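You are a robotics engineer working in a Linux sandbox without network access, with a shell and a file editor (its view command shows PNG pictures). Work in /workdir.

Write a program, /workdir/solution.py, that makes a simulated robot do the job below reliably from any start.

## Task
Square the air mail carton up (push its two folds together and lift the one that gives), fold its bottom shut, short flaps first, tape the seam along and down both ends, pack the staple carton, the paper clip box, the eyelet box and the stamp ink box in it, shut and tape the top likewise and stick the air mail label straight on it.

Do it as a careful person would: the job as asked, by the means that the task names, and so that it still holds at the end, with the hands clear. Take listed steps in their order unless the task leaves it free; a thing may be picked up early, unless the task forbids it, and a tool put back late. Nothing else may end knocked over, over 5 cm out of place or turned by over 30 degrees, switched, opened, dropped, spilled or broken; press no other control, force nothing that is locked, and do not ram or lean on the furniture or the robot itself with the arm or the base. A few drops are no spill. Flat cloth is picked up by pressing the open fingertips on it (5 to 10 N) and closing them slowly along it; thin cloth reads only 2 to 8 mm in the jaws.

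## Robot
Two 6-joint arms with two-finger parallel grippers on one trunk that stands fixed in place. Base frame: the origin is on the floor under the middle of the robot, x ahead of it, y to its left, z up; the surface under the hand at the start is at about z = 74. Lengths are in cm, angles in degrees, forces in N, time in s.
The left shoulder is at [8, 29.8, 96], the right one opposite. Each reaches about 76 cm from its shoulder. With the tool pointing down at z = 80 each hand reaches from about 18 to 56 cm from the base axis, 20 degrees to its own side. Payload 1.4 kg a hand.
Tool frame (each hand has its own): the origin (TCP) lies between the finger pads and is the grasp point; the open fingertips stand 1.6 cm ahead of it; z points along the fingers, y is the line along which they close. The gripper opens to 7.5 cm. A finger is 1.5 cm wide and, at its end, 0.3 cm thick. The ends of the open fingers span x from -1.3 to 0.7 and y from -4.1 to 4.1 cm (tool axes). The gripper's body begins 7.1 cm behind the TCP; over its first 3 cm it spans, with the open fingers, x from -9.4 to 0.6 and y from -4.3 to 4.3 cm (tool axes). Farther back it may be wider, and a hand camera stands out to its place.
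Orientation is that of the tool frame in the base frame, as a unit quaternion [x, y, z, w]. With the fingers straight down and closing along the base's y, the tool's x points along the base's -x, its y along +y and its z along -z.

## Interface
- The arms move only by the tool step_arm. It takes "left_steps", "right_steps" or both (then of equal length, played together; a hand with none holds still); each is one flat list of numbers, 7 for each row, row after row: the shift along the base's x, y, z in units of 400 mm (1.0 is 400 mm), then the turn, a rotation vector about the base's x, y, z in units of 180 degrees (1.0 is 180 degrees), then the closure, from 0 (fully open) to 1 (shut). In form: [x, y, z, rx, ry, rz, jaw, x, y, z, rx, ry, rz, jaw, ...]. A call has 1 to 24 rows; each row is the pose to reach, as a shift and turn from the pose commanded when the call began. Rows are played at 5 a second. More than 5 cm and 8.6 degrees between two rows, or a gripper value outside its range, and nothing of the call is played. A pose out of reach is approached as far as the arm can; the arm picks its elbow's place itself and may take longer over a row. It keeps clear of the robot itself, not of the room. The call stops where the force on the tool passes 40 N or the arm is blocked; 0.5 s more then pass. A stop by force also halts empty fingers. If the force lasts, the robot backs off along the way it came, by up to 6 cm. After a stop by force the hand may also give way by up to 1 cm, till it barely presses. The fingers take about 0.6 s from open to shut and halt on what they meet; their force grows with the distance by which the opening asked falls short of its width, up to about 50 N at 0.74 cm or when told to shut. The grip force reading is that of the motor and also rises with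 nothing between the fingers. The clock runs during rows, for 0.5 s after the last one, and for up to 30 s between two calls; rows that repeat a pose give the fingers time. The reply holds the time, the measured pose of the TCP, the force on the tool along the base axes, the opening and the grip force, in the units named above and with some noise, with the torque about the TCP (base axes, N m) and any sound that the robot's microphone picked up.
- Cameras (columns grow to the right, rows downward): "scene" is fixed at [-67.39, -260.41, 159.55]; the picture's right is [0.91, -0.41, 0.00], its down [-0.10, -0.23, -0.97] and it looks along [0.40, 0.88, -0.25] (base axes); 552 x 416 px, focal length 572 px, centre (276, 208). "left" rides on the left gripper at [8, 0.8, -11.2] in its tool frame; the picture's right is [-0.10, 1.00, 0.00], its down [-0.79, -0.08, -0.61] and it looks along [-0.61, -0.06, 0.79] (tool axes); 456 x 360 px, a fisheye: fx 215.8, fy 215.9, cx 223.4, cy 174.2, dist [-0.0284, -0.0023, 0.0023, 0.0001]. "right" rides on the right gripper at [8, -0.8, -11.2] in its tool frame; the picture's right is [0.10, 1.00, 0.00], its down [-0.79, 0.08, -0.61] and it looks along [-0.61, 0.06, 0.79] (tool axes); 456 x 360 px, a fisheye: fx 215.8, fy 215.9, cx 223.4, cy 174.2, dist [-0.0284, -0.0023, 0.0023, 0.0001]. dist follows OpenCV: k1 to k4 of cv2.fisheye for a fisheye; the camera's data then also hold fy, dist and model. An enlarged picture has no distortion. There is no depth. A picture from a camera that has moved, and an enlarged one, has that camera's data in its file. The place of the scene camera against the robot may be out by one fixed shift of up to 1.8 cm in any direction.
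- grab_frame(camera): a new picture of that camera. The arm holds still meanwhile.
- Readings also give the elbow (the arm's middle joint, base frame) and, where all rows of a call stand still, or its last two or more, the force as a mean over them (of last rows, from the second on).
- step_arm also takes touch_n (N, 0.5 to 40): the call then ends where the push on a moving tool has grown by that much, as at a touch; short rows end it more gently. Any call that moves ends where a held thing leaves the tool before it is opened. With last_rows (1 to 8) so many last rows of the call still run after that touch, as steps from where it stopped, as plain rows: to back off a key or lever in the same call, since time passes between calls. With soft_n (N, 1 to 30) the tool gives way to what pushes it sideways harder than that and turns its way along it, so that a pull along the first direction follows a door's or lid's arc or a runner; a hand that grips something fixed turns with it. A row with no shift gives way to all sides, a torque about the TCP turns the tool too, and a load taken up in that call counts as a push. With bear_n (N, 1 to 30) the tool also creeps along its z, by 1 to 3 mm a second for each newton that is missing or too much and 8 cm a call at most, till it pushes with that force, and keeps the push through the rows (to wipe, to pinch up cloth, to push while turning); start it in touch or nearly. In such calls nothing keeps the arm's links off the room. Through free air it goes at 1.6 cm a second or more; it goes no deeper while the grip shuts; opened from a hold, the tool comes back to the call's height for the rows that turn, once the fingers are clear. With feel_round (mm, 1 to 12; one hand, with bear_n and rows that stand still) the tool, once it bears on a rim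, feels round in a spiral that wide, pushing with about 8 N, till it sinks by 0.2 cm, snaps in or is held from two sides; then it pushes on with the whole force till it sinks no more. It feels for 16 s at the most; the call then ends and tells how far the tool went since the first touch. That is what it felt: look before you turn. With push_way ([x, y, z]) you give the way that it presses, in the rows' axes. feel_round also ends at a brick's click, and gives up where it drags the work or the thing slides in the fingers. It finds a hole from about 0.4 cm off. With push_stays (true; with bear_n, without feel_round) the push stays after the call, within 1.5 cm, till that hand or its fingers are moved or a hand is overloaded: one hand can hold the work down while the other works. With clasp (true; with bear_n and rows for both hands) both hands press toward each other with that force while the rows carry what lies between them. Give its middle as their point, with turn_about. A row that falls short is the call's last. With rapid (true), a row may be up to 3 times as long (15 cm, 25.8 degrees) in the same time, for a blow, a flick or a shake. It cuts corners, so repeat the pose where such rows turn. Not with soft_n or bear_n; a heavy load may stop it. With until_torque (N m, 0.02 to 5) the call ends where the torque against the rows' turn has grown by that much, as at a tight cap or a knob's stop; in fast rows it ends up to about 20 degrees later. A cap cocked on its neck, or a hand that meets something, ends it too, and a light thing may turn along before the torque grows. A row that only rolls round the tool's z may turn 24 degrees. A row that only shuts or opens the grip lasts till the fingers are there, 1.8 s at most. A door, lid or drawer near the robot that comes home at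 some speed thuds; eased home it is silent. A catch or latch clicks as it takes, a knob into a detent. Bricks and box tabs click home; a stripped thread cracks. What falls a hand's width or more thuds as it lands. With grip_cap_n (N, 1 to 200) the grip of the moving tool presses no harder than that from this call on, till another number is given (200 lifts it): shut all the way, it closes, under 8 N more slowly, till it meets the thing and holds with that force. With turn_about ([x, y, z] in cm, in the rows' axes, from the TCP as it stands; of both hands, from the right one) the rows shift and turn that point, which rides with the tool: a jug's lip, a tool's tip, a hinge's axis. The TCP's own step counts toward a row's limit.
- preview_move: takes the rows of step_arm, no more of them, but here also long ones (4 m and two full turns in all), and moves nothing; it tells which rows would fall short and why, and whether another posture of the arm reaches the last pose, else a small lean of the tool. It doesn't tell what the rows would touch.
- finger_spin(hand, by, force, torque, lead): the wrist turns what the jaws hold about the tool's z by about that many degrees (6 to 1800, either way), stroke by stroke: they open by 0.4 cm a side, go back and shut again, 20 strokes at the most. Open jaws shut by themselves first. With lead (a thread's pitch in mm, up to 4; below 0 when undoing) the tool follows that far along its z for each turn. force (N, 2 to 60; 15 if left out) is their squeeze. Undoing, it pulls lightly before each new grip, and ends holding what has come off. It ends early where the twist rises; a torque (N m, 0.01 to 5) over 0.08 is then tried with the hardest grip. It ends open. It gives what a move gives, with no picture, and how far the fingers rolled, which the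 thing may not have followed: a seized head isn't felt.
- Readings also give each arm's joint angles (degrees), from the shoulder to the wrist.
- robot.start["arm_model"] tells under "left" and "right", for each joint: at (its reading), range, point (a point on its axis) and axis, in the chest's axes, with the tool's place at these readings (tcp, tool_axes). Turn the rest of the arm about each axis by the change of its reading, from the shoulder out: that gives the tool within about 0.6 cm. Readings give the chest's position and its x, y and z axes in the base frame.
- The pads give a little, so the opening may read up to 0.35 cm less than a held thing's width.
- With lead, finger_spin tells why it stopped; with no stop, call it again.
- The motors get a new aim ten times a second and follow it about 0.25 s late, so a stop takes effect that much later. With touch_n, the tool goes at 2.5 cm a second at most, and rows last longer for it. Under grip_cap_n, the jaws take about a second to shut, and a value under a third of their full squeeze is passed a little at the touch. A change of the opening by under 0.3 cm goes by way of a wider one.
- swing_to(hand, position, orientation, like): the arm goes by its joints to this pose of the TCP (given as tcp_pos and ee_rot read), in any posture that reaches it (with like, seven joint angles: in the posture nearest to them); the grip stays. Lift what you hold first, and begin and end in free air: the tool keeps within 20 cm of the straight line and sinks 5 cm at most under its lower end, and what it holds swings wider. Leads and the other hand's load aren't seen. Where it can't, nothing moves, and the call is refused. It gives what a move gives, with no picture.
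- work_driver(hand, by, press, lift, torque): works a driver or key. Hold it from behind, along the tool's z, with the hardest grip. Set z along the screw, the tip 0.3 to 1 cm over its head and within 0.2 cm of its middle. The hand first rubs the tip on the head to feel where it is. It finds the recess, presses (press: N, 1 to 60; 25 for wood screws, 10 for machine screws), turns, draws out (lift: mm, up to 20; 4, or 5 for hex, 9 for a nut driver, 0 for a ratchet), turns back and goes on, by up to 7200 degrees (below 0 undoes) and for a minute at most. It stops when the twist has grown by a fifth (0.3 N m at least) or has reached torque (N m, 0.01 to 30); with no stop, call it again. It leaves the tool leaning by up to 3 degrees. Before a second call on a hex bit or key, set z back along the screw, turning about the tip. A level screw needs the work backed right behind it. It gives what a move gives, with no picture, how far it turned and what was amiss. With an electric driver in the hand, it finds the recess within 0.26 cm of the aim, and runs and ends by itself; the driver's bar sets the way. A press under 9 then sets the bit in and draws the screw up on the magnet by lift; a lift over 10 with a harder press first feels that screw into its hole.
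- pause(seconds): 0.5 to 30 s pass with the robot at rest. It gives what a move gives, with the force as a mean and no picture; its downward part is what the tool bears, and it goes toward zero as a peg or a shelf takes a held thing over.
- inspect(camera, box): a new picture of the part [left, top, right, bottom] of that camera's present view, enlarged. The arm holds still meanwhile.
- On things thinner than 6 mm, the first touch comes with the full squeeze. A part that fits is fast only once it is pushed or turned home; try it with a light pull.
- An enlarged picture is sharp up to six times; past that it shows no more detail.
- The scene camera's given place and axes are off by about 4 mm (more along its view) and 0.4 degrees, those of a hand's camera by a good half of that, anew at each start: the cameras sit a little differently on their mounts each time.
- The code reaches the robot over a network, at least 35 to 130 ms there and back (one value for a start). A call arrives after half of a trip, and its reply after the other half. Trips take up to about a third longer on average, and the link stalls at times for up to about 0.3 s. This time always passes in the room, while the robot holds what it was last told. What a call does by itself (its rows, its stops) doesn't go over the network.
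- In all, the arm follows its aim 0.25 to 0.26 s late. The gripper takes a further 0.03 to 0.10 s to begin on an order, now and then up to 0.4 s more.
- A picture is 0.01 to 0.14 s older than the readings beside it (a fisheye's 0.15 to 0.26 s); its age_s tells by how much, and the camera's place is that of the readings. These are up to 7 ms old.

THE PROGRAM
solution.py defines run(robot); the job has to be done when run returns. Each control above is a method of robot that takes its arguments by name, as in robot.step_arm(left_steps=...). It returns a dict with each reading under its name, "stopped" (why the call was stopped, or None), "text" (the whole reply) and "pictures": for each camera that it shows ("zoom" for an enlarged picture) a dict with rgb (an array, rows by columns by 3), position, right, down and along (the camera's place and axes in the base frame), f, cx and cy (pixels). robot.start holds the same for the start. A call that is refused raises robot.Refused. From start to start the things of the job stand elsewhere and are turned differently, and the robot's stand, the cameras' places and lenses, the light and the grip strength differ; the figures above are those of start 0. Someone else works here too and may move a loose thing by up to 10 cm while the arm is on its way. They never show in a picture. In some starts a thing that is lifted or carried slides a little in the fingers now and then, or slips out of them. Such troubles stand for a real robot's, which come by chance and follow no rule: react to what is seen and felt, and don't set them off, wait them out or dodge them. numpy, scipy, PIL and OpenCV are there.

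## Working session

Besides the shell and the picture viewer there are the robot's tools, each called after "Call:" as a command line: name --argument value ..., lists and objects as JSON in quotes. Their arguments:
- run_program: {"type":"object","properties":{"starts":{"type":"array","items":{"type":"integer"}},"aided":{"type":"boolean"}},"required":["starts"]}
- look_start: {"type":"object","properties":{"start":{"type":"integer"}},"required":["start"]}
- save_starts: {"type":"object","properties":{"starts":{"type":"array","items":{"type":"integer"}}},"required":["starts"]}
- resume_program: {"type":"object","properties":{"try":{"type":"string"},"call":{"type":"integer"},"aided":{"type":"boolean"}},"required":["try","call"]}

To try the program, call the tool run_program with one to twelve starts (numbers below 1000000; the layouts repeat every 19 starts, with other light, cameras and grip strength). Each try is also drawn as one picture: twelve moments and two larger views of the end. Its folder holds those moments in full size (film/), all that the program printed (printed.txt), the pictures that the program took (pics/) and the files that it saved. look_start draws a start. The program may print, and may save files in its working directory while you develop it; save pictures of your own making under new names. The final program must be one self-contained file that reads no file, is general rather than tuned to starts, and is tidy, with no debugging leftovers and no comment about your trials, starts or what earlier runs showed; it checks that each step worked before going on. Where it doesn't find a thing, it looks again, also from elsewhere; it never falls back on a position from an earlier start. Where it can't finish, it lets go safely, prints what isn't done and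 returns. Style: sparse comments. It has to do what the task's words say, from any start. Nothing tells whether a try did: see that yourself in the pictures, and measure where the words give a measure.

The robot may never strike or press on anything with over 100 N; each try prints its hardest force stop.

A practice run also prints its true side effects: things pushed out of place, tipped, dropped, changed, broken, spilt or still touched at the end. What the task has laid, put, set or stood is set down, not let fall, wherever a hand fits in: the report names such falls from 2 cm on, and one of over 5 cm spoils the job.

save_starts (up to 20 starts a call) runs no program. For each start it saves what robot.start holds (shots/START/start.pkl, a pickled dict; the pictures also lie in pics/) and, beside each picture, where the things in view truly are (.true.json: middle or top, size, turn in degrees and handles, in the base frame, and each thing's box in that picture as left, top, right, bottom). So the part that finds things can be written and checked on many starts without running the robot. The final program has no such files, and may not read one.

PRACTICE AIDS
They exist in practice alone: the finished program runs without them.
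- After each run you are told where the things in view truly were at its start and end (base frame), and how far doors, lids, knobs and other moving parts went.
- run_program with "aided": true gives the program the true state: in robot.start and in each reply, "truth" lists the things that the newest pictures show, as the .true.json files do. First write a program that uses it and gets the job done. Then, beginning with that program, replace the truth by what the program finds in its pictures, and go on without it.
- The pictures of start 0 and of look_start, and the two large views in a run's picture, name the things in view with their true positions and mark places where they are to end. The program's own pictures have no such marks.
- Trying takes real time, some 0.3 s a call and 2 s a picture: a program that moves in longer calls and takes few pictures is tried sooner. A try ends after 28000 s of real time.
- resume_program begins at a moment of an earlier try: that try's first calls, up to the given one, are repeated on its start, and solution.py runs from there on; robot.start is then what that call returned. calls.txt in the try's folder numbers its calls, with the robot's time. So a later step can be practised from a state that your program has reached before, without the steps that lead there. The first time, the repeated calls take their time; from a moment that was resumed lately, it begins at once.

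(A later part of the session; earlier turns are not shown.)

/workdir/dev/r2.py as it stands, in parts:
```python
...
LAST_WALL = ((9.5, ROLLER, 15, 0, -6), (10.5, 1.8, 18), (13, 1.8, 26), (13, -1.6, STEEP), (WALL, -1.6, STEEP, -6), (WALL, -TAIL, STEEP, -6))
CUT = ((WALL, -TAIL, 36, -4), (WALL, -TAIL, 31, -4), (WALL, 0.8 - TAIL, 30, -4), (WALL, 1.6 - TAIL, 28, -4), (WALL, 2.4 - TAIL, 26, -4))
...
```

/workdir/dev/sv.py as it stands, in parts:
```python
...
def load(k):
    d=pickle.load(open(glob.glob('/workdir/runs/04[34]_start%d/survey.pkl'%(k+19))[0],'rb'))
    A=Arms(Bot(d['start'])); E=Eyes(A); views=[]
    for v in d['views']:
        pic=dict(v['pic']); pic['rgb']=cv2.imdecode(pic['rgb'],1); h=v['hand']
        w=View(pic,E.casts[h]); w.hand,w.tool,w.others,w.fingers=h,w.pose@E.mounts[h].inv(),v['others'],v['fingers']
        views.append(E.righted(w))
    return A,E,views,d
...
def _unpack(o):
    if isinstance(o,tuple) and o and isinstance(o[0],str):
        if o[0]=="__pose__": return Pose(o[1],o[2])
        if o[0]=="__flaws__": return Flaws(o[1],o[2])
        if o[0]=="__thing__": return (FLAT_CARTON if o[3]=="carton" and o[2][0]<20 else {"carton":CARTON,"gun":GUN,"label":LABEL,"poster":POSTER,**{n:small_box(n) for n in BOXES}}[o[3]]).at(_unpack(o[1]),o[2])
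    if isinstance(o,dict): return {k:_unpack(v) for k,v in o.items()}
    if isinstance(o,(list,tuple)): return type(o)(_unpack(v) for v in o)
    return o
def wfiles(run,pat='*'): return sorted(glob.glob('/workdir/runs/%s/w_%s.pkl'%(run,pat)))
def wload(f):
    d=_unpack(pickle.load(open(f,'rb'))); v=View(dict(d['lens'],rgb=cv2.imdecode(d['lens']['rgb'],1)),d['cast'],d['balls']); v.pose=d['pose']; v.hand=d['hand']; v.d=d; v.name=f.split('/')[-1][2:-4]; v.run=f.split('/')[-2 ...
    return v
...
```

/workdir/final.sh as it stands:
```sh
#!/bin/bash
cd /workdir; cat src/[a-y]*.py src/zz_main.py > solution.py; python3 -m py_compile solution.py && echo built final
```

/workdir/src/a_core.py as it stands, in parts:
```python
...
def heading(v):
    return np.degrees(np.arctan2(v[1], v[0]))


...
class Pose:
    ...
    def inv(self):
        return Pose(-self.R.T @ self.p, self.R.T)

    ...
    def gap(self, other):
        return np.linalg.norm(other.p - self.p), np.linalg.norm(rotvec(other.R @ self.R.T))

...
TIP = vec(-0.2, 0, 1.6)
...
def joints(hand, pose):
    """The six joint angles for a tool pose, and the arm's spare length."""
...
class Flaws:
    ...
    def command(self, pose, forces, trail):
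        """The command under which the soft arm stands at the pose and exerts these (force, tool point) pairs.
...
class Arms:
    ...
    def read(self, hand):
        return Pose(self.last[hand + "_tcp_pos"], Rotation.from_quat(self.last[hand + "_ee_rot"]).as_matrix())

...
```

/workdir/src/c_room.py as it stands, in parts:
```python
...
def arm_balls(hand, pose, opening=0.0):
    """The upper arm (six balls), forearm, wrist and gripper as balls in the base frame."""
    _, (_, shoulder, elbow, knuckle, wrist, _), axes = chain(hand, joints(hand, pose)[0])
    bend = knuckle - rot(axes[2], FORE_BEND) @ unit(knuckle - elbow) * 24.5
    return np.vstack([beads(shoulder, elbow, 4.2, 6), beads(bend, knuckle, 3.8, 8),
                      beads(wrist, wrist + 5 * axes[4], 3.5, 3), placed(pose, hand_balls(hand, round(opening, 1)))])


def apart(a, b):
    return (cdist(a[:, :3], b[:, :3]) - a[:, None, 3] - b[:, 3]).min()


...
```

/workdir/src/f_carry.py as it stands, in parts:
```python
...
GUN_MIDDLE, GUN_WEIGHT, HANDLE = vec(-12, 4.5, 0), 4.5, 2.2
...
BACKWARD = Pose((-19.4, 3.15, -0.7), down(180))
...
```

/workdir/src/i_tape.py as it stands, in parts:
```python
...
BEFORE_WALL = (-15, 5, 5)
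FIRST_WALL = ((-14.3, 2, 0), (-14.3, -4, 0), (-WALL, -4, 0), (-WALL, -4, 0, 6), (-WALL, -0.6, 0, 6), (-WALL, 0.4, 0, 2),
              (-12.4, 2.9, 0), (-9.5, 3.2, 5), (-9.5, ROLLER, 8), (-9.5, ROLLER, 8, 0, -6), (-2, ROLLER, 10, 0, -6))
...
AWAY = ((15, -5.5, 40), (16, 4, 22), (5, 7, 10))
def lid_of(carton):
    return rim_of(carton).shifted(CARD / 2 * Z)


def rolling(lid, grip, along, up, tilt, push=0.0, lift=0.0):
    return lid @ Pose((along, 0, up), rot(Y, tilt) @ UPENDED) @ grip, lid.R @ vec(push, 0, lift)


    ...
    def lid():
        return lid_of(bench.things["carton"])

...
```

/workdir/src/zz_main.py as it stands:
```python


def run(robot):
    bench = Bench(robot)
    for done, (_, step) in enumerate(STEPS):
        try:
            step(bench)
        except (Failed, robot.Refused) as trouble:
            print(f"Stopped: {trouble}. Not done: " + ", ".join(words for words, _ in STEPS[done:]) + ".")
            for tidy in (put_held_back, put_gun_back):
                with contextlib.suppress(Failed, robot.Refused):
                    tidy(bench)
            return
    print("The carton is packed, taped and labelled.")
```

```bash
cd /workdir
for s in 59 60 62 64 65 67 68 69 70 71 72 74; do echo "== $s"; grep -E -A12 "FAILED Trace" runs/048_start$s/log.txt | tail -6 | cut -c1-200;  grep -E "FAILED|STOP|UNSURE|reach|TAPED|HELD|INSIDE.*False" runs/048_start$s/log.txt | cut -c1-170; done
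```

```text
== 59
[151] SEE gun (43.1 -52.7 76.9) hd 25 UNSURE 0.49/66 0.49/66 0.37/49 0.38/51 ERR(-0.3 0.1 0.0)(-0.0 0.0 0.0)
[233] SEE gun (45.9 -54.0 76.9) hd 21 UNSURE 0.48/64 0.47/63 0.36/48 0.30/41 ERR(-0.3 -0.4 0.0)(0.0 0.0 -1.4)
[288] SEE gun (43.2 -52.9 76.9) hd 25 UNSURE 0.51/69 0.50/69 0.40/52 0.41/55 ERR(-0.3 -0.0 0.0)(0.0 0.0 0.0)
TAPED True
[438] SEE gun (43.2 -52.8 76.9) hd 25 UNSURE 0.49/68 0.49/68 0.49/68 0.40/55 ERR(-0.2 0.0 0.0)(0.0 -0.0 -0.4)
[488] SEE gun (43.2 -52.9 76.9) hd 25 UNSURE 0.49/66 0.30/48 0.40/54 0.35/48 ERR(-0.3 -0.1 0.0)(0.0 0.0 0.0)
TAPED True
HELD LABEL 0.90/157 0.37/19 (-0.0 -0.0 -5.0)
== 60
[164] SEE gun (49.5 -35.5 76.9) hd 48 UNSURE 0.51/72 0.51/72 0.06/10 0.51/72 ERR(-0.5 -0.1 0.0)(-0.0 0.0 -1.3)
   [178] STOP stopped in row 16 (right hand): the arm was blocked; the commanded pose is now the measured one
   [179] STOP stopped in row 13 (right hand): the arm was blocked; the commanded pose is now the measured one
   [180] STOP stopped in row 14 (right hand): the arm was blocked; the commanded pose is now the measured one
FAILED Failed('the hands are held up on their way')
== 62
TAPED True
[333] SEE carton (41.8 2.1 79.3) hd 89 UNSURE 0.62/121 0.21/30 0.63/122 0.67/124 shape(88 81 93 80 93 52 94 52 93) ERR(-2.5 1.7 0.1)(-0.0 -0.1 8.6)(-0 -9 4 -10 3 50 7 50 
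[336] SEE carton (44.3 0.4 79.3) hd 80 UNSURE 0.63/146 0.59/133 0.25/70 0.64/147 shape(89 81 93 79 93 2 94 52 93) ERR(0.0 0.0 0.1)(0.0 0.1 -0.3)(2 -9 4 -11 3 -0 7 50 21)
[348] SEE carton (42.0 2.1 79.3) hd 90 UNSURE 0.66/143 0.60/133 0.33/83 0.20/62 shape(89 80 93 80 93 3 94 52 93) ERR(-0.7 0.1 0.1)(0.0 0.0 2.3)(1 -10 4 -10 3 0 7 53 21)
   [356] STOP stopped in row 18 (right hand): the force on the tool passed its limit at 42 N (the readings are from after the stop); the commanded pose is now the m
[360] SEE carton (42.4 2.1 79.3) hd 88 UNSURE 0.62/103 0.64/107 0.61/102 0.28/38 shape(88 80 93 79 93 52 95 52 93) ERR(-3.1 1.7 0.1)(-0.0 -0.2 8.7)(-0 -10 4 -11 3 49 8 50
[363] SEE carton (45.6 0.4 79.3) hd 79 UNSURE 0.57/127 0.57/127 0.13/36 0.38/92 shape(89 80 93 80 93 2 95 53 93) ERR(0.0 0.0 0.1)(-0.0 -0.1 -0.2)(1 -10 3 -10 3 -2 8 51 21
[375] SEE carton (42.0 2.1 79.3) hd 90 UNSURE 0.57/123 0.18/49 0.57/124 0.42/93 shape(89 80 93 80 93 1 95 53 93) ERR(-1.0 -0.6 0.1)(-0.0 0.1 1.0)(1 -10 3 -10 3 -2 8 53 21
[381] SEE carton (43.0 2.9 79.3) hd 89 UNSURE 0.69/205 0.21/54 0.06/16 0.13/34 shape(89 80 93 80 93 4 95 53 93) ERR(0.1 0.1 0.1)(-0.0 0.1 -0.2)(1 -10 3 -10 3 0 8 54 21)
[392] SEE carton (43.0 2.8 79.3) hd 89 UNSURE 0.68/106 0.66/101 0.67/102 0.67/104 shape(89 80 93 80 93 52 95 52 93) ERR(-3.8 2.2 0.1)(-0.2 -0.1 29.8)(1 -10 3 -10 3 50 31 
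[396] SEE carton (46.4 0.9 79.3) hd 61 UNSURE 0.62/131 0.63/133 0.18/44 0.25/62 shape(89 79 93 81 93 3 95 53 93) ERR(-0.3 0.2 0.1)(-0.0 -0.0 2.5)(1 -11 3 -9 3 1 31 51 21)
[410] SEE carton (42.0 2.1 79.3) hd 90 UNSURE 0.61/136 0.61/136 0.27/68 0.26/69 shape(89 78 93 81 93 4 95 53 93) ERR(-0.5 -0.7 0.1)(-0.0 0.0 1.6)(1 -12 3 -9 3 2 31 54 21)
[416] SEE carton (42.6 2.9 79.3) hd 88 UNSURE 0.67/197 0.13/34 0.21/53 0.11/22 shape(89 79 93 80 93 3 95 53 93) ERR(0.1 0.1 0.0)(-0.0 0.1 -0.3)(2 -11 3 -10 3 1 31 54 21)
[427] SEE carton (42.6 2.9 79.3) hd 88 UNSURE 0.42/74 0.43/74 0.56/85 0.23/43 shape(89 80 93 80 93 52 95 52 93) ERR(-3.8 2.9 0.1)(-0.1 0.1 39.9)(2 -10 3 -10 3 50 36 52 21
[427] SEE carton (42.6 2.9 79.3) hd 88 UNSURE 0.58/94 0.65/101 0.58/92 0.57/90 shape(89 80 93 80 93 0 95 52 93) ERR(-3.8 2.9 0.1)(-0.1 0.1 39.9)(2 -10 3 -10 3 -2 36 52 21
[430] SEE carton (42.6 2.9 79.3) hd 88 UNSURE 0.56/191 0.67/220 0.57/192 0.25/86 shape(89 80 93 80 93 0 95 52 93) ERR(-3.8 2.9 0.0)(-0.2 0.2 39.9)(2 -10 3 -10 3 -2 36 52 
[430] SEE carton (42.6 2.9 79.3) hd 88 UNSURE 0.56/191 0.67/220 0.57/192 0.25/86 shape(89 80 93 80 93 0 95 52 93) ERR(-3.8 2.9 0.0)(-0.2 0.2 39.9)(2 -10 3 -10 3 -2 36 52 
[433] SEE carton (42.6 2.9 79.3) hd 88 UNSURE 0.53/277 0.64/318 0.55/289 0.22/107 shape(89 80 93 80 93 0 95 52 93) ERR(-3.8 2.9 0.0)(-0.0 0.1 39.9)(2 -10 3 -10 3 -2 36 52
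[433] SEE carton (42.6 2.9 79.3) hd 88 UNSURE 0.53/277 0.64/318 0.55/289 0.22/107 shape(89 80 93 80 93 0 95 52 93) ERR(-3.8 2.9 0.0)(-0.0 0.1 39.9)(2 -10 3 -10 3 -2 36 52
[436] SEE carton (42.6 2.9 79.3) hd 88 UNSURE 0.55/383 0.66/438 0.57/384 0.25/173 shape(89 80 93 80 93 0 95 52 93) ERR(-3.8 2.9 0.1)(-0.1 0.1 39.9)(2 -10 3 -10 3 -2 36 52
FAILED Failed('the long flaps did not fold')
== 64
[163] SEE carton (41.9 1.6 86.2) hd 143 UNSURE 0.70/93 0.27/37 0.12/14 0.10/11 shape(87 48 93 50 93 0 -1 9 -1) ERR(0.0 -0.3 0.0)(0.1 -0.0 -0.1)(-0 -1 3 -1 3 0 -1 5 -1)
TAPED True
TAPED True
[430] SEE label (58.1 -40.5 81.5) hd -11 UNSURE 0.21/4 ERR(11.4 -45.5 -8.3)(-0.0 0.0 -81.2)
HELD LABEL 0.21/4 (0.0 0.0 0.0)
== 65
[126] SEE gun (48.1 -37.2 76.9) hd 43 UNSURE 0.45/64 0.45/64 0.06/11 0.09/8 ERR(-0.3 -0.2 -0.0)(0.0 -0.0 -1.2)
[172] SEE gun (47.8 -37.1 76.9) hd 43 UNSURE 0.48/67 0.49/68 0.49/68 0.04/7 ERR(-0.5 0.3 0.0)(0.0 0.0 0.0)
TAPED True
[323] SEE gun (47.8 -37.3 76.9) hd 42 UNSURE 0.49/69 0.49/69 0.05/10 0.48/68 ERR(-0.5 0.1 0.0)(0.0 -0.0 -0.8)
[368] SEE gun (47.8 -37.1 76.9) hd 43 UNSURE 0.45/64 0.44/63 0.07/12 0.46/66 ERR(-0.6 0.3 0.0)(0.0 0.0 0.0)
TAPED True
HELD LABEL 0.93/159 0.54/28 (0.0 0.0 0.0)
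== 67
[154] SEE gun (47.4 -35.8 76.9) hd 49 UNSURE 0.47/63 0.47/63 0.07/12 0.10/18 ERR(-0.3 -0.4 0.0)(-0.0 0.0 -0.1)
[198] SEE gun (47.5 -35.9 76.9) hd 49 UNSURE 0.41/54 0.41/54 0.07/7 0.06/10 ERR(-0.1 -0.2 0.0)(0.0 0.0 0.0)
TAPED True
[347] SEE gun (47.4 -35.7 76.9) hd 49 UNSURE 0.47/66 0.47/66 0.07/13 0.08/14 ERR(-0.1 -0.1 0.0)(-0.0 0.0 -0.2)
[390] SEE gun (47.5 -35.9 76.9) hd 49 UNSURE 0.42/56 0.42/55 0.09/16 0.42/56 ERR(-0.2 0.2 0.0)(0.0 0.0 1.0)
TAPED True
HELD LABEL 0.88/156 0.44/23 (0.0 -0.0 -4.4)
== 68
TAPED True
[346] SEE carton (41.8 2.2 79.3) hd 140 UNSURE 0.69/141 0.39/96 0.70/142 0.21/46 shape(87 85 93 82 93 54 94 52 93) ERR(-0.7 -0.1 0.1)(0.2 -0.2 2.7)(0 -5 4 -8 3 2 2 -1 1)
TAPED True
HELD LABEL 0.77/140 0.37/19 (0.0 0.0 0.0)
== 69
TAPED True
   [334] STOP stopped in row 13 (right hand): the force on the tool passed its limit at 41 N (the readings are from after the stop); the commanded pose is now the m
FAILED Failed('the short flaps did not fold')
== 70
TAPED True
TAPED True
[421] SEE label (57.1 -45.3 81.5) hd 15 UNSURE 0.00/0 ERR(11.1 -50.1 -8.4)(0.0 0.0 -62.7)
HELD LABEL 0.00/0 (0.0 0.0 0.0)
== 71
[190] SEE gun (48.5 -35.9 76.9) hd 49 UNSURE 0.50/63 0.51/64 0.42/54 0.03/7 ERR(-1.2 -0.2 0.0)(0.0 0.0 1.0)
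TAPED True
   [246] STOP stopped in row 14 (left hand): the held thing left the tool; the commanded pose is now the measured one
INSIDE staple carton False ('(33.5 12.1 1.0)', 174.0, 0) (2.3, -3.0)
INSIDE staple carton False ('(33.5 12.1 1.0)', 174.0, 0) (2.3, -3.0)
TAPED True
HELD LABEL 0.88/164 0.59/24 (0.0 0.0 0.0)
== 72
TAPED True
TAPED True
[437] SEE label (41.6 -49.2 81.5) hd -23 UNSURE 0.71/12 ERR(-0.3 -0.3 -0.0)(0.0 0.0 0.0)
HELD LABEL 0.71/12 (0.0 0.0 0.0)
[454] SEE label (45.8 0.4 84.6) hd 68 UNSURE 0.20/6 0.26/9 0.33/10 0.27/8 ERR(3.9 49.3 3.1)(0.0 0.0 90.6)
[457] SEE label (45.8 0.4 84.6) hd 68 UNSURE 0.17/14 0.13/11 0.12/10 0.15/12 ERR(3.9 49.3 3.1)(0.0 0.0 90.6)
[460] SEE label (45.8 0.4 84.6) hd 68 UNSURE 0.18/22 0.18/23 0.17/21 0.19/24 ERR(3.9 49.3 3.1)(0.0 0.0 90.6)
[463] SEE label (45.8 0.4 84.6) hd 68 UNSURE 0.23/36 0.21/33 0.25/38 0.20/32 ERR(3.9 49.3 3.1)(0.0 0.0 90.6)
FAILED Failed('the label is not seen to sit straight on the carton')
== 74
TAPED True
   [348] STOP stopped in row 13 (right hand): the force on the tool passed its limit at 41 N (the readings are from after the stop); the commanded pose is now the m
TAPED False
TAPED True
HELD LABEL 0.94/153 0.53/27 (-0.0 0.0 -3.5)
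```

```bash
cd /workdir; sed -n '/\[164\] SEE/,$p' runs/048_start60/log.txt | cut -c1-220; echo; sed -n '/==== 8/,/\[345\]/p' runs/048_start69/log.txt | cut -c1-260 | head -50
```

```text
[164] SEE gun (49.5 -35.5 76.9) hd 48 UNSURE 0.51/72 0.51/72 0.06/10 0.51/72 ERR(-0.5 -0.1 0.0)(-0.0 0.0 -1.3)
[166] ~spy_seek:3 | l (29.6 31.6 99.5) e(-0.0 -0.1 -0.0) F(-0 -1 -1) w0.0 | r (29.6 -31.6 99.6) e(-0.0 0.1 0.1) F(1 -0 -0) w0.0  bb=52 fb=50 lb=92 lw=87 rb=89
[168] SEE gun (49.6 -35.4 76.9) hd 48 seek2 0.63/112 ERR(-0.5 0.0 0.0)(-0.0 0.0 -1.1)
[170] ~take_gun:5 | r (34.0 -47.8 84.6) e(-0.1 0.0 -0.0) F(-1 0 1) w5.5  bb=52 fb=50 lb=92 lw=87
[171] take_up:4 | r (34.1 -48.0 77.2) e(0.0 -0.2 0.1) F(-1 0 2) w5.5  bb=52 fb=50 lb=92 lw=87
[172] take_up:4 | r (34.0 -47.8 74.5) e(-0.1 -0.0 -0.1) F(0 0 1) w5.5  bb=52 fb=50 lb=92 lw=87
[173] take_up:5 | r (34.0 -47.9 74.5) e(-0.1 -0.0 -0.1) F(-0 0 1) w2.2  bb=52 fb=50 lb=92 lw=87
[175] take_up:9 | r (34.2 -47.7 85.5) e(0.1 0.1 -0.1) F(-0 1 -5) w2.2  bb=52 fb=50 lb=92 lw=87
   [178] STOP stopped in row 16 (right hand): the arm was blocked; the commanded pose is now the measured one
[178] ~lay_tape:2 | l (29.7 31.6 99.7) e(0.0 0.0 0.0) F(-0 -0 -0) w0.0 | r (56.3 -6.7 112.9) e(0.0 0.0 0.0) F(2 0 -3) w2.2  bb=52 fb=50 lb=92 lw=87 rb=89
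   [179] STOP stopped in row 13 (right hand): the arm was blocked; the commanded pose is now the measured one
[179] ~lay_tape:2 | l (29.6 31.7 99.7) e(0.0 0.0 0.0) F(1 0 1) w0.0 | r (57.0 -6.2 115.4) e(0.0 0.0 0.0) F(3 0 -3) w2.2  bb=52 fb=50 lb=92 lw=87 rb=89
   [180] STOP stopped in row 14 (right hand): the arm was blocked; the commanded pose is now the measured one
[180] ~lay_tape:2 | l (29.5 31.6 99.3) e(0.0 0.0 0.0) F(-1 0 -2) w0.0 | r (56.9 -6.3 115.6) e(0.0 0.0 0.0) F(3 1 -3) w2.2  bb=52 fb=50 lb=92 lw=87 rb=89
FAILED Failed('the hands are held up on their way')

==== 8 fold the top shut
[309] ~fold_short:11 | l (41.2 16.4 89.8) e(-0.0 0.1 -0.1) F(0 1 1) w0.0 | r (41.9 -13.9 89.7) e(-0.3 -0.1 -0.3) F(-1 0 0) w0.0  lb=90 lw=87 rb=90
[311] SEE carton (41.6 1.4 79.3) hd 92  0.85/177 shape(89 81 93 82 93 -4 -1 4 -2) ERR(-0.2 -0.1 0.0)(-0.0 0.1 0.1)(2 -9 3 -8 3 -1 0 -0 -1)
[312] fold_short:13 | l (41.8 13.9 84.8) e(0.3 5.1 5.0) r(8 -1 6) F(-10 16 33) w0.0 | r (46.0 -11.6 87.3) e(3.9 -5.4 7.5) r(-9 -11 -7) F(-6 -14 35) w0.0  fb=90 lb=90 lw=87 rb=90
[314] fold_short:16 | l (41.4 9.9 95.0) e(0.0 2.1 -1.4) r(5 1 3) F(3 -1 1) w0.0 | r (42.0 -7.3 95.1) e(0.2 -2.1 -1.3) r(-4 1 -3) F(3 1 2) w0.0  bb=90 lb=90 lw=87 rb=90
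[315] ~check_flaps:14 | l (29.5 31.5 99.5) e(-0.1 -0.2 -0.0) F(2 -1 0) w0.0 | r (29.7 -31.6 99.6) e(0.1 0.0 0.0) F(2 -1 1) w0.0  lb=90 lw=87 rb=90
[317] SEE carton (41.7 0.2 79.3) hd 89  0.78/161 shape(89 81 93 80 93 -2 93 5 93) ERR(0.1 0.1 0.1)(0.1 -0.1 -0.1)(1 -9 3 -10 3 0 92 1 92)
[317] SEE carton (41.7 0.2 79.3) hd 89  0.93/189 shape(88 82 93 80 93 -3 2 6 1) ERR(0.1 0.1 0.1)(0.1 -0.1 0.1)(1 -8 3 -10 3 0 1 2 -0)
FLAPS (1, 3) (2 1)
[318] ~herd:14 | l (42.1 14.7 85.9) e(0.2 0.0 0.1) F(0 1 -0) w7.5 | r (41.5 -14.5 86.1) e(0.0 0.1 0.0) F(-0 0 1) w0.0  bb=90 lb=90 lw=87 rb=90
[322] SEE carton (41.5 0.1 79.3) hd 90  0.88/161 shape(87 85 93 81 93 -5 -2 5 1) ERR(-0.1 -0.0 0.1)(0.0 -0.0 0.4)(0 -5 3 -10 3 -2 -3 2 -0)
[323] herd:17 | l (41.5 12.8 81.9) e(-0.1 -0.1 0.1) F(0 0 1) w7.5 | r (41.4 -13.3 82.1) e(-0.0 -0.0 0.1) F(2 -0 1) w0.0  bb=90 lb=90 lw=87 rb=90
[324] herd:18 | l (41.7 11.8 81.8) e(0.1 0.9 -0.0) F(-1 15 -1) w7.5 | r (41.1 -12.4 81.9) e(-0.3 -1.1 -0.1) F(-1 -14 -0) w0.0  lb=90 lw=87 rb=90
[325] herd:19 | l (42.6 13.6 82.1) e(0.5 0.5 0.2) F(-1 12 -0) w7.5 | r (41.7 -10.2 81.9) e(-0.3 -1.1 -0.1) F(-1 -16 0) w0.0  lb=90 lw=87 rb=90
[326] herd:22 | l (42.6 13.6 82.1) e(0.6 0.5 0.2) F(0 14 1) w7.5 | r (41.7 -10.2 81.9) e(-0.3 -1.1 -0.1) F(-2 -16 0) w0.0  lb=90 lw=87 rb=90
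[327] herd:22 | l (42.6 13.6 82.1) e(0.6 0.5 0.2) F(2 14 1) w7.5 | r (41.7 -10.2 81.9) e(-0.3 -1.1 -0.1) F(-2 -16 1) w0.0  lb=90 lw=87 rb=90
[328] herd:24 | l (42.1 16.8 85.6) e(0.1 0.2 -0.2) F(-0 0 -1) w7.5 | r (41.9 -12.7 85.9) e(-0.1 -0.1 -0.2) F(-0 0 -0) w0.0  lb=90 lw=87 rb=90
[330] SEE carton (42.4 2.5 79.3) hd 88  0.87/171 shape(88 85 93 81 93 -5 -2 5 1) ERR(0.1 0.0 0.1)(0.0 -0.1 0.2)(0 -5 3 -9 3 -3 -4 2 -1)
[331] ~fold_short:11 | l (42.9 17.4 89.7) e(0.0 0.2 -0.3) F(1 -0 0) w0.0 | r (41.9 -13.0 89.9) e(-0.0 -0.0 -0.1) F(-1 1 -1) w0.0  lb=90 lw=87 rb=90
[333] SEE carton (42.3 2.4 79.3) hd 87  0.80/169 shape(89 82 93 81 93 -4 -2 4 -3) ERR(-0.0 -0.0 0.1)(0.0 -0.2 -0.5)(2 -8 3 -9 3 -2 -3 -0 -4)
   [334] STOP stopped in row 13 (right hand): the force on the tool passed its limit at 41 N (the readings are from after the stop); the commanded pose is now the m
[334] fold_short:13 | l (42.9 14.3 85.4) e(0.0 0.0 0.0) F(1 1 -0) w0.0 | r (42.8 -9.4 87.7) e(0.0 0.0 0.0) F(1 -2 2) w0.0  fb=90 lb=90 lw=87 rb=90
[335] fold_short:16 | l (42.7 8.6 96.6) e(0.1 -0.0 0.1) F(0 0 -1) w0.0 | r (41.2 -4.3 95.2) e(-0.8 -0.2 -1.3) F(3 1 -0) w0.0  bb=90 lb=90 lw=87 rb=90
[336] ~check_flaps:14 | l (29.8 31.0 100.5) e(0.2 -0.7 0.9) F(2 -0 1) w0.0 | r (29.1 -31.0 99.5) e(-0.6 0.6 -0.1) F(1 0 1) w0.0  lb=90 lw=87
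[338] SEE carton (42.7 3.4 79.3) hd 78  0.74/149 shape(88 81 93 82 93 -4 93 5 93) ERR(0.1 0.2 0.1)(0.1 0.0 0.2)(1 -10 3 -8 3 -1 92 1 92)
[338] SEE carton (42.7 3.4 79.3) hd 78  0.88/171 shape(89 80 93 82 93 -3 1 5 -1) ERR(0.1 0.2 0.1)(0.1 0.0 0.2)(1 -10 3 -8 3 -1 0 1 -2)
FLAPS (1, 3) (1 -1)
[339] ~herd:14 | l (46.0 17.1 86.8) e(0.3 -0.6 0.9) F(-1 -0 0) w7.5 | r (39.1 -10.3 85.7) e(-0.6 0.7 -0.4) F(-0 1 2) w0.0  bb=90 lb=90 lw=87 rb=90
[341] SEE carton (42.5 3.3 79.3) hd 78  0.83/172 shape(87 84 93 81 93 -4 -1 4 -1) ERR(-0.1 0.0 0.1)(0.0 0.0 0.2)(0 -6 3 -10 3 -2 -3 0 -2)
[342] herd:17 | l (45.5 15.4 82.6) e(0.2 -0.5 0.7) F(-0 -0 1) w7.5 | r (39.2 -9.3 81.9) e(-0.6 0.5 -0.2) F(1 -1 0) w0.0  bb=90 lb=90 lw=87 rb=90
[343] herd:18 | l (45.4 14.4 82.6) e(0.6 0.4 0.6) r(-3 -1 0) F(5 15 2) w7.5 | r (39.0 -8.8 81.7) e(-1.2 -0.9 -0.4) F(-6 -17 3) w0.1  lb=90 lw=87 rb=90
[344] herd:19 | l (43.5 13.4 82.8) e(1.4 0.4 0.9) r(-2 -4 -0) F(4 16 -1) w7.5 | r (40.6 -9.7 81.5) e(-1.4 -0.6 -0.5) F(-2 -14 2) w0.1  lb=90 lw=87 rb=90
[345] herd:22 | l (43.5 13.4 82.8) e(1.4 0.4 0.9) r(-2 -4 -1) F(2 15 1) w7.5 | r (40.6 -9.7 81.5) e(-1.4 -0.6 -0.5) F(-3 -14 1) w0.1  lb=90 lw=87 rb=90
```

View /workdir/runs/048_start60/film.png

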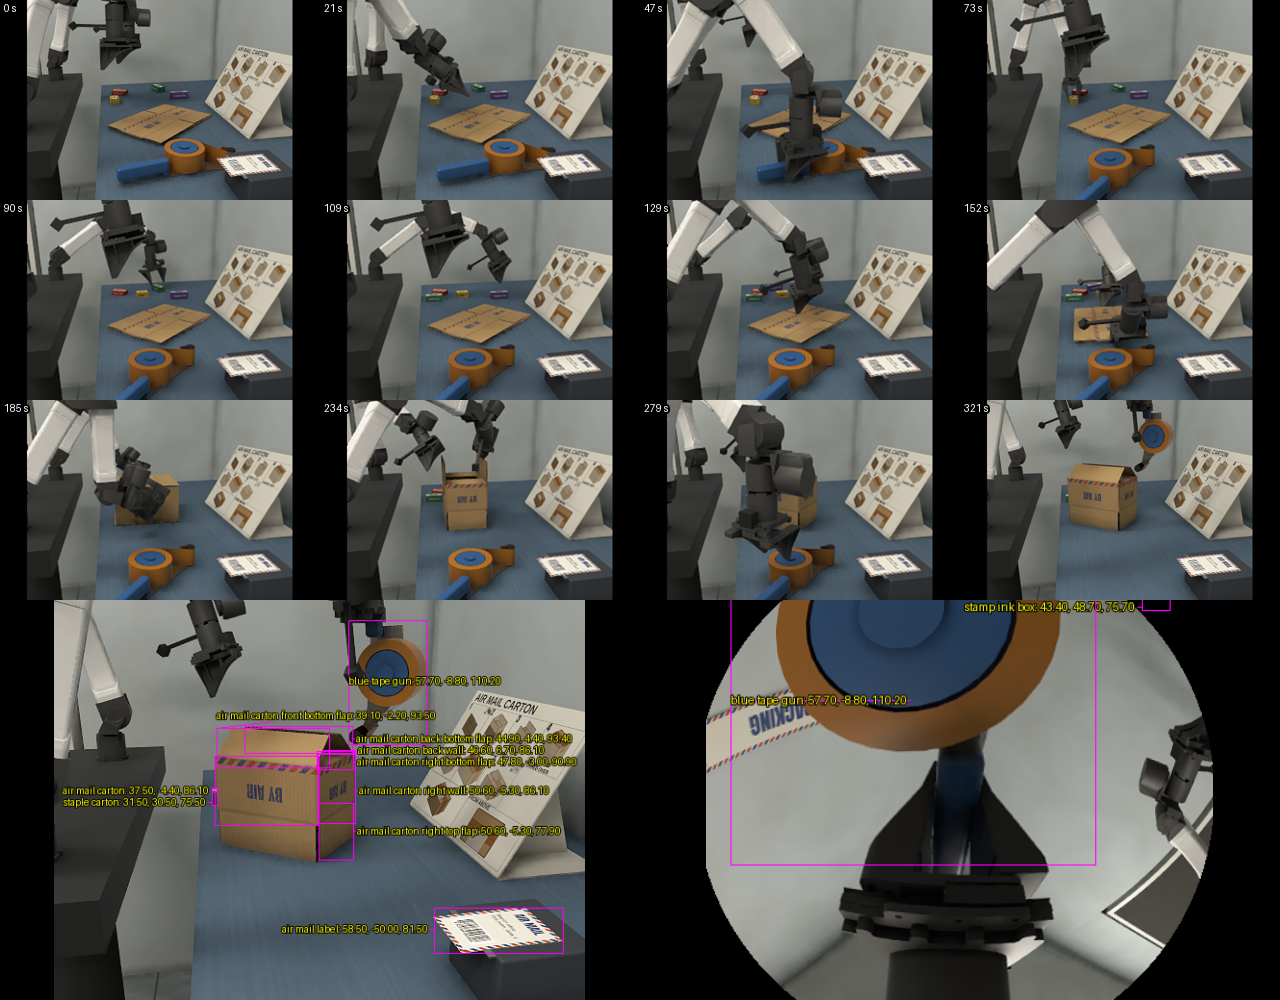

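```bash
cd /workdir; grep -h "~lay_tape:2" runs/04[68]_start*/log.txt | sed 's/.*| r/r/' | cut -c1-70 | head -40; sed -n 176,182p runs/048_start60/calls.txt | cut -c1-300; cat > /tmp/t.py <<'EOF'
exec(open('/workdir/dev/sv.py').read())
for s in (60,59,64,65):
    parts=_unpack(pickle.load(open('/workdir/runs/048_start%d/cp_5.pkl'%s,'rb')))[0]
    fl=parts[1]['flaws']['right']; 
    v=wload(wfiles('048_start%d'%s,'*take_gun*')[-1 if s==60 else 2]); lid=lid_of(v.d['things']['carton'])
    g=rolling(lid,BACKWARD,*BEFORE_WALL)[0]
    q=joints('right',g); c=fl.command(g,[(0*Z,TIP),(4.5*Z,BACKWARD.inv()@GUN_MIDDLE)],q[0].copy())
    b=arm_balls('right',c,2)
    print(s,lid.p,heading(lid.R[:,0]),q,joints('right',c),fl.values[:6],apart(b[17:],b[:6]),apart(b[17:23],b[6:14]))
EOF
python3 /tmp/t.py
```

```text
r (56.5 -6.7 116.4) e(-0.1 0.1 0.2) F(-2 -1 -5) w2.2  bb=53 fb=51 lb=9
[159] ~lay_tape:24 | l (36.9 5.4 100.3) e(-0.1 0.1 -0.0) F(-1 0 0) w7.
r (55.9 -7.8 109.7) e(-0.0 0.1 0.4) F(0 -0 -3) w2.2  bt=51 ft=52 lt=89
[365] ~lay_tape:24 | l (37.2 5.9 93.6) e(-0.3 -0.1 0.0) F(0 -0 2) w7.5
r (56.6 -6.6 116.0) e(-0.0 0.2 -0.2) F(-0 -0 -5) w2.2  bb=53 fb=51 lb=
[144] ~lay_tape:24 | l (36.9 5.2 100.2) e(-0.1 -0.0 -0.2) F(-1 1 -1) w
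r (56.2 -7.6 109.7) e(-0.1 0.0 0.3) F(0 0 -3) w2.2  bt=52 ft=52 lt=89 
[330] ~lay_tape:24 | l (37.9 6.4 93.5) e(0.0 0.2 -0.0) F(0 1 2) w7.5  
[334] ~lay_tape:24 | l (37.8 6.5 93.5) e(0.0 0.1 -0.0) F(1 0 0) w7.5  
r (56.9 -6.0 116.3) e(-0.2 0.0 0.1) F(-2 -0 -5) w2.2  bb=52 fb=51 lb=9
[137] ~lay_tape:24 | l (37.1 5.5 100.5) e(-0.0 -0.0 0.1) F(-1 0 -1) w7
r (55.9 -7.5 109.9) e(-0.1 0.1 0.5) F(-0 0 -3) w2.2  bt=53 ft=52 lb=90
[348] ~lay_tape:24 | l (38.0 6.6 93.5) e(0.2 0.1 -0.1) F(1 1 -0) w7.4 
r (50.2 -6.2 116.1) e(-0.2 0.2 -0.1) F(-1 -0 -4) w2.2  bb=53 fb=51 lb=
[155] ~lay_tape:24 | l (30.4 5.4 100.1) e(-0.0 0.2 -0.3) F(-0 1 0) w7.
r (57.1 -7.2 116.1) e(-0.3 -0.1 -0.1) F(-3 -1 -5) w2.2  bb=53 fb=52 lb
[213] ~lay_tape:24 | l (37.6 5.1 100.2) e(-0.1 0.1 -0.1) F(-1 1 -0) w7
r (56.6 -6.7 116.4) e(-0.0 0.0 0.2) F(-2 -0 -5) w2.2  bb=51 fb=50 lb=9
[175] ~lay_tape:24 | l (37.0 5.5 100.3) e(0.1 0.1 -0.1) F(-1 2 -1) w7.
r (56.3 -7.5 109.6) e(-0.1 -0.1 0.3) F(-0 -0 -3) w2.2  bt=52 ft=52 lt=
[356] ~lay_tape:24 | l (38.3 6.7 93.6) e(0.2 0.2 0.0) F(-0 -0 0) w7.5 
r (56.5 -6.4 115.4) e(-0.1 0.3 -0.8) F(-0 -1 -5) w2.2  bb=52 fb=50 lb=
r (56.5 -6.6 115.9) e(-0.0 0.1 -0.3) F(1 0 -5) w2.2  bb=53 fb=53 lb=91
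r (56.0 -7.5 109.7) e(-0.0 0.2 0.3) F(-0 0 -3) w2.2  bt=53 ft=52 lt=89
r (56.3 -6.7 112.9) e(0.0 0.0 0.0) F(2 0 -3) w2.2  bb=52 fb=50 lb=92 l
r (57.0 -6.2 115.4) e(0.0 0.0 0.0) F(3 0 -3) w2.2  bb=52 fb=50 lb=92 l
r (56.9 -6.3 115.6) e(0.0 0.0 0.0) F(3 1 -3) w2.2  bb=52 fb=50 lb=92 l
r (56.7 -6.9 116.0) e(0.0 0.0 -0.2) F(3 0 -3) w2.2  bb=52 fb=50 lb=92 
r (56.7 -6.5 115.7) e(0.1 0.2 -0.5) F(3 1 -4) w2.2  bb=52 fb=49 lb=90 
r (55.6 -8.4 109.5) e(0.0 0.1 0.2) F(0 -0 -3) w2.2  bt=53 ft=53 lt=89 
r (56.3 -6.8 116.1) e(0.0 0.1 -0.0) F(2 1 -3) w2.2  bb=53 fb=50 lb=91 
r (56.3 -7.3 109.3) e(0.1 0.1 -0.0) F(0 0 -3) w2.2  bt=52 ft=52 lt=89 
r (57.9 -6.5 115.7) e(0.2 0.2 -0.4) F(3 1 -3) w2.2  bb=52 fb=50 lb=92 
r (57.3 -7.6 109.7) e(0.1 0.1 0.4) F(1 0 -3) w2.2  bt=52 ft=52 lt=89 l
r (56.5 -6.7 116.1) e(0.1 0.1 -0.1) F(2 0 -3) w2.2  bb=53 fb=50 lb=92 
r (56.0 -7.6 109.8) e(-0.1 -0.0 0.4) F(1 -0 -3) w2.2  bt=53 ft=51 lt=9
r (56.9 -6.6 115.9) e(0.2 0.1 -0.3) F(3 1 -3) w2.2  bb=51 bt=5 fb=49 l
r (56.5 -6.9 115.9) e(0.0 0.1 -0.3) F(3 1 -3) w2.2  bb=52 fb=50 lb=92 
r (56.0 -7.7 109.5) e(-0.1 0.0 0.1) F(0 -0 -3) w2.2  bt=52 ft=52 lt=88
r (56.8 -6.6 116.0) e(0.2 0.1 -0.2) F(3 1 -3) w2.2  bb=52 fb=50 lb=92 
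176 304.5 s step_arm
177 308.5 s step_arm
178 312.7 s step_arm
179 316.6 s step_arm
180 320.6 s step_arm
60 [41.96  1.37 91.39] 142.61766985475072 (array([ 12.92,  12.  ,  95.06, -17.05, 129.7 ,  -5.  ]), np.float64(12.448420744093951)) (array([ 13.89,   7.8 ,  95.24, -26.38, 129.56,  -5.12]), np.float64(12.502071899059175)) [-0.04 -0.53  0.43  3.9  -0.54 -0.65] 24.905271837854773 7.716362452919518
59 [42.05  1.4  91.39] 142.77494857660346 (array([ 12.93,  12.33,  94.65, -16.98, 129.84,  -5.  ]), np.float64(12.330114711181814)) (array([ 13.98,  10.08,  92.76, -24.22, 128.44,  -6.99]), np.float64(11.783495547568307)) [-0.04  0.35 -0.14  1.    0.29  1.15] 24.942671050407416 7.79998619532284
64 [42.58  1.89 84.54] 133.4455576172971 (array([ 14.43,   8.94, 114.64, -33.59, 119.02,  -5.  ]), np.float64(18.733986368905178)) (array([ 15.73,  12.21, 107.87, -35.93, 116.89, -10.07]), np.float64(16.442674551646277)) [ 0.11 -0.38  0.16 -3.77  0.58  4.31] 24.5835016603477 8.109330545848632
65 [42.62  1.94 84.54] 137.4740853330454 (array([ 13.92,  12.25, 110.67, -32.91, 123.56,  -5.  ]), np.float64(17.373493835943115)) (array([ 14.25,   8.97, 109.61, -41.55, 124.63,  -5.24]), np.float64(17.019205591292774)) [-0.   -0.62  0.26  2.5  -0.83 -0.25] 24.37498670376719 7.848878774043405
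```

```bash
cd /workdir; cat > /tmp/t.py <<'EOF'
exec(open('/workdir/dev/sv.py').read())
for s in (60,59):
    parts=_unpack(pickle.load(open('/workdir/runs/048_start%d/cp_5.pkl'%s,'rb')))[0]
    fl=parts[1]['flaws']['right']; 
    v=wload(wfiles('048_start%d'%s,'*take_gun*')[-1 if s==60 else 2]); lid=lid_of(v.d['things']['carton'])
    for key in (BEFORE_WALL,)+FIRST_WALL+LAST_WALL+CUT[:2]+AWAY:
        g,f=rolling(lid,BACKWARD,*key)
        q=joints('right',g); c=fl.command(g,[(f,BACKWARD.inv().p),(4.5*Z,BACKWARD.inv()@GUN_MIDDLE)],q[0].copy()); c0=fl.command(g,[(0*Z,TIP)],q[0].copy())
        if s==60: print(key,np.round(c.gap(c0),1),c.p-c0.p,joints('right',c)[0]-joints('right',c0)[0])
EOF
python3 /tmp/t.py; grep -h -B1 -A1 "blocked" runs/0[0-4]*/log.txt | cut -c1-210 | tail -50 | grep -v "^--" | head -40
```

```text
(-15, 5, 5) [5.  9.7] [-0.47 -0.16  4.96] [ 0.   -1.64 -1.92 -5.43  0.07 -1.01]
(-14.3, 2, 0) [4.5 8.8] [-0.32 -0.08  4.51] [-0.   -1.64 -1.55 -5.2   0.09 -0.55]
(-14.3, -4, 0) [4.4 8.6] [-0.02 -0.02  4.35] [-0.   -1.63 -1.4  -5.2   0.09 -0.55]
(-12.15, -4, 0) [4.4 8.6] [-0.01 -0.02  4.39] [-0.   -1.6  -1.4  -5.3   0.08 -0.52]
(-12.15, -4, 0, 6) [ 4.4 10.5] [-3.05  2.75  1.49] [ 1.97 -1.37 -0.49 -0.17  6.05  7.85]
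(-12.15, -0.6, 0, 6) [ 4.5 10.5] [-3.17  2.72  1.67] [ 1.97 -1.46 -0.61 -0.17  6.06  7.85]
(-12.15, 0.4, 0, 2) [3.8 6. ] [-1.25  0.97  3.49] [ 0.66 -1.57 -1.18 -3.59  2.41  2.4 ]
(-12.4, 2.9, 0) [4.8 9. ] [-0.35 -0.1   4.75] [ 0.   -1.61 -1.8  -5.29  0.08 -0.53]
(-9.5, 3.2, 5) [ 5.4 10.1] [-0.34 -0.17  5.43] [ 0.   -1.56 -2.36 -5.66  0.05 -0.89]
(-9.5, 1.4, 8) [ 5.5 10.3] [-0.22 -0.16  5.52] [-0.   -1.56 -2.36 -5.78  0.05 -1.14]
(-9.5, 1.4, 8, 0, -6) [1.3 1.9] [ 0.08 -0.06 -1.25] [-0.    0.45  0.44  1.37 -0.04 -1.17]
(-2, 1.4, 10, 0, -6) [1.5 2.5] [ 0.03 -0.04 -1.46] [ 0.    0.45  0.48  1.7  -0.01 -0.67]
(9.5, 1.4, 15, 0, -6) [2.1 3.4] [-0.03 -0.07 -2.05] [-0.    0.47  1.03  1.93  0.   -0.1 ]
(10.5, 1.8, 18) [4.8 8.4] [-0.09 -0.47  4.75] [-0.   -1.4  -1.5  -5.64 -0.03 -1.53]
(13, 1.8, 26) [4.4 7.4] [ 0.02 -0.47  4.34] [-0.   -1.39 -1.43 -5.1  -0.05 -2.08]
(13, -1.6, 46) [3.6 5.6] [ 0.14 -0.23  3.56] [ 0.   -1.36 -1.2  -4.04 -0.07 -3.15]
(12.15, -1.6, 46, -6) [ 4.5 11.8] [ 3.19 -2.54  1.94] [-2.3  -1.22 -0.49 -0.66 -5.55 -9.66]
(12.15, -7.0, 46, -6) [ 4.3 11.8] [ 3.15 -2.4   1.66] [-2.22 -1.09 -0.27 -0.64 -5.55 -9.66]
(12.15, -7.0, 36, -4) [3.7 8.6] [ 2.1  -1.59  2.62] [-1.31 -1.22 -0.73 -2.43 -3.71 -7.65]
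(12.15, -7.0, 31, -4) [3.9 8.8] [ 2.11 -1.62  2.88] [-1.31 -1.24 -0.83 -2.84 -3.7  -7.65]
(15, -5.5, 40) [3.6 5.7] [ 0.16 -0.1   3.55] [ 0.   -1.37 -1.17 -4.15 -0.07 -2.94]
(16, 4, 22) [4.5 7.6] [-0.02 -0.64  4.47] [ 0.   -1.59 -1.44 -5.05 -0.05 -1.73]
(5, 7, 10) [5.3 9.4] [-0.44 -0.6   5.24] [-0.   -1.44 -1.78 -6.03 -0.01 -1.01]
      bw=178.0 lw=2.0 rw=2.0 | inside [35.9, 22.3, 81.4] -92.0 
   [21 step_arm] STOP stopped in row 5 (right hand): the arm was blocked (hand on something outside); the commanded pose is now the measured one
[21] t=34 w=45 F20 | l p(40.3 34.3 75.8) e(2.5 6.8 1.1) r(16 -5 3) F(-0 14 10) w0.0 | r p(40.6 -2.9 76.0) e(-0.3 -9.2 -5.5) r(-20 6 -11) F(-1 -19 0) w0.0
      bw=178.0 lw=2.0 rw=2.0 | inside [35.8, 22.1, 81.4] -91.0 
   [20 step_arm] STOP stopped in row 5 (right hand): the arm was blocked (hand on something outside); the commanded pose is now the measured one
[20] t=32 w=41 F17 | l p(40.3 34.2 75.8) e(2.3 5.0 0.7) r(11 -5 2) F(-1 13 8) w0.0 | r p(40.3 -3.0 76.2) e(-1.1 -9.0 -3.8) r(-20 6 -8) F(-0 -16 0) w0.0
      bw=178.0 lw=2.0 rw=2.0 | inside [35.4, 23.3, 82.1] -92.0 
   [25 step_arm] STOP stopped in row 5 (right hand): the arm was blocked (hand on something outside); the commanded pose is now the measured one
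[25] t=41 w=54 F32 | l p(40.2 34.9 75.8) e(4.5 9.9 0.8) r(22 -9 3) F(-0 13 3) w0.0 | r p(38.9 -2.2 79.4) e(-1.8 -16.7 -7.3) r(-37 9 -15) F(2 -13 1) w0.0
      bw=178.0 lw=2.0 rw=2.0 | inside [36.3, 24.7, 83.6] -93.0 
   [20 step_arm] STOP stopped in row 4 (right hand): the arm was blocked (hand on something outside); the commanded pose is now the measured one
[20] t=34 w=33 F35 | l p(39.7 33.9 75.5) e(2.7 8.9 0.5) r(19 -8 -2) F(-1 24 17) w0.0 | r p(39.0 -0.7 84.2) e(0.0 -15.2 -6.4) r(-37 4 -7) F(1 -31 7) w0.0
[43] t=65 w=101 th-80 | r p(54.4 -4.7 84.9) e(1.3 0.7 4.6) r(1 -6 0) F(-2 0 7) w0.0
   [45 step_arm] STOP stopped in row 4 (right hand): the arm was blocked (forearm on something outside); the commanded pose is now the measured one
   [45 step_arm] the right forearm leant on something, up to 46 N
[25] press | r (46.7 -3.4 95.3) e(-0.3 -0.0 -0.6) F(-1 -1 12) w2.2  
   [26 step_arm] STOP stopped in row 12 (right hand): the arm was blocked; the commanded pose is now the measured one
[26] run | r (43.2 -0.2 96.1) e(0.0 0.0 0.0) F(2 -1 10) w2.2  
   [179 step_arm] left hand out of reach, approached as far as the arm can: row 12 (row 12: joint 4 at its end (1 is at the shoulder); short by 2.0 cm and 1.0 degrees)
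   [182 step_arm] STOP stopped in row 14 (left hand): the arm was blocked (hand on something outside); the commanded pose is now the measured one
[182] down | l (44.8 4.8 86.9) e(0.0 0.0 0.0) F(0 -0 6) w5.0  bb=90 fb=90 ft=-6 lb=93 lt=30 lw=87 rb=90
[175] take_up:9 | r (34.2 -47.7 85.5) e(0.1 0.1 -0.1) F(-0 1 -5) w2.2  bb=52 fb=50 lb=92 lw=87
   [178] STOP stopped in row 16 (right hand): the arm was blocked; the commanded pose is now the measured one
[178] ~lay_tape:2 | l (29.7 31.6 99.7) e(0.0 0.0 0.0) F(-0 -0 -0) w0.0 | r (56.3 -6.7 112.9) e(0.0 0.0 0.0) F(2 0 -3) w2.2  bb=52 fb=50 lb=92 lw=87 rb=89
   [179] STOP stopped in row 13 (right hand): the arm was blocked; the commanded pose is now the measured one
[179] ~lay_tape:2 | l (29.6 31.7 99.7) e(0.0 0.0 0.0) F(1 0 1) w0.0 | r (57.0 -6.2 115.4) e(0.0 0.0 0.0) F(3 0 -3) w2.2  bb=52 fb=50 lb=92 lw=87 rb=89
   [180] STOP stopped in row 14 (right hand): the arm was blocked; the commanded pose is now the measured one
[180] ~lay_tape:2 | l (29.5 31.6 99.3) e(0.0 0.0 0.0) F(-1 0 -2) w0.0 | r (56.9 -6.3 115.6) e(0.0 0.0 0.0) F(3 1 -3) w2.2  bb=52 fb=50 lb=92 lw=87 rb=89
```

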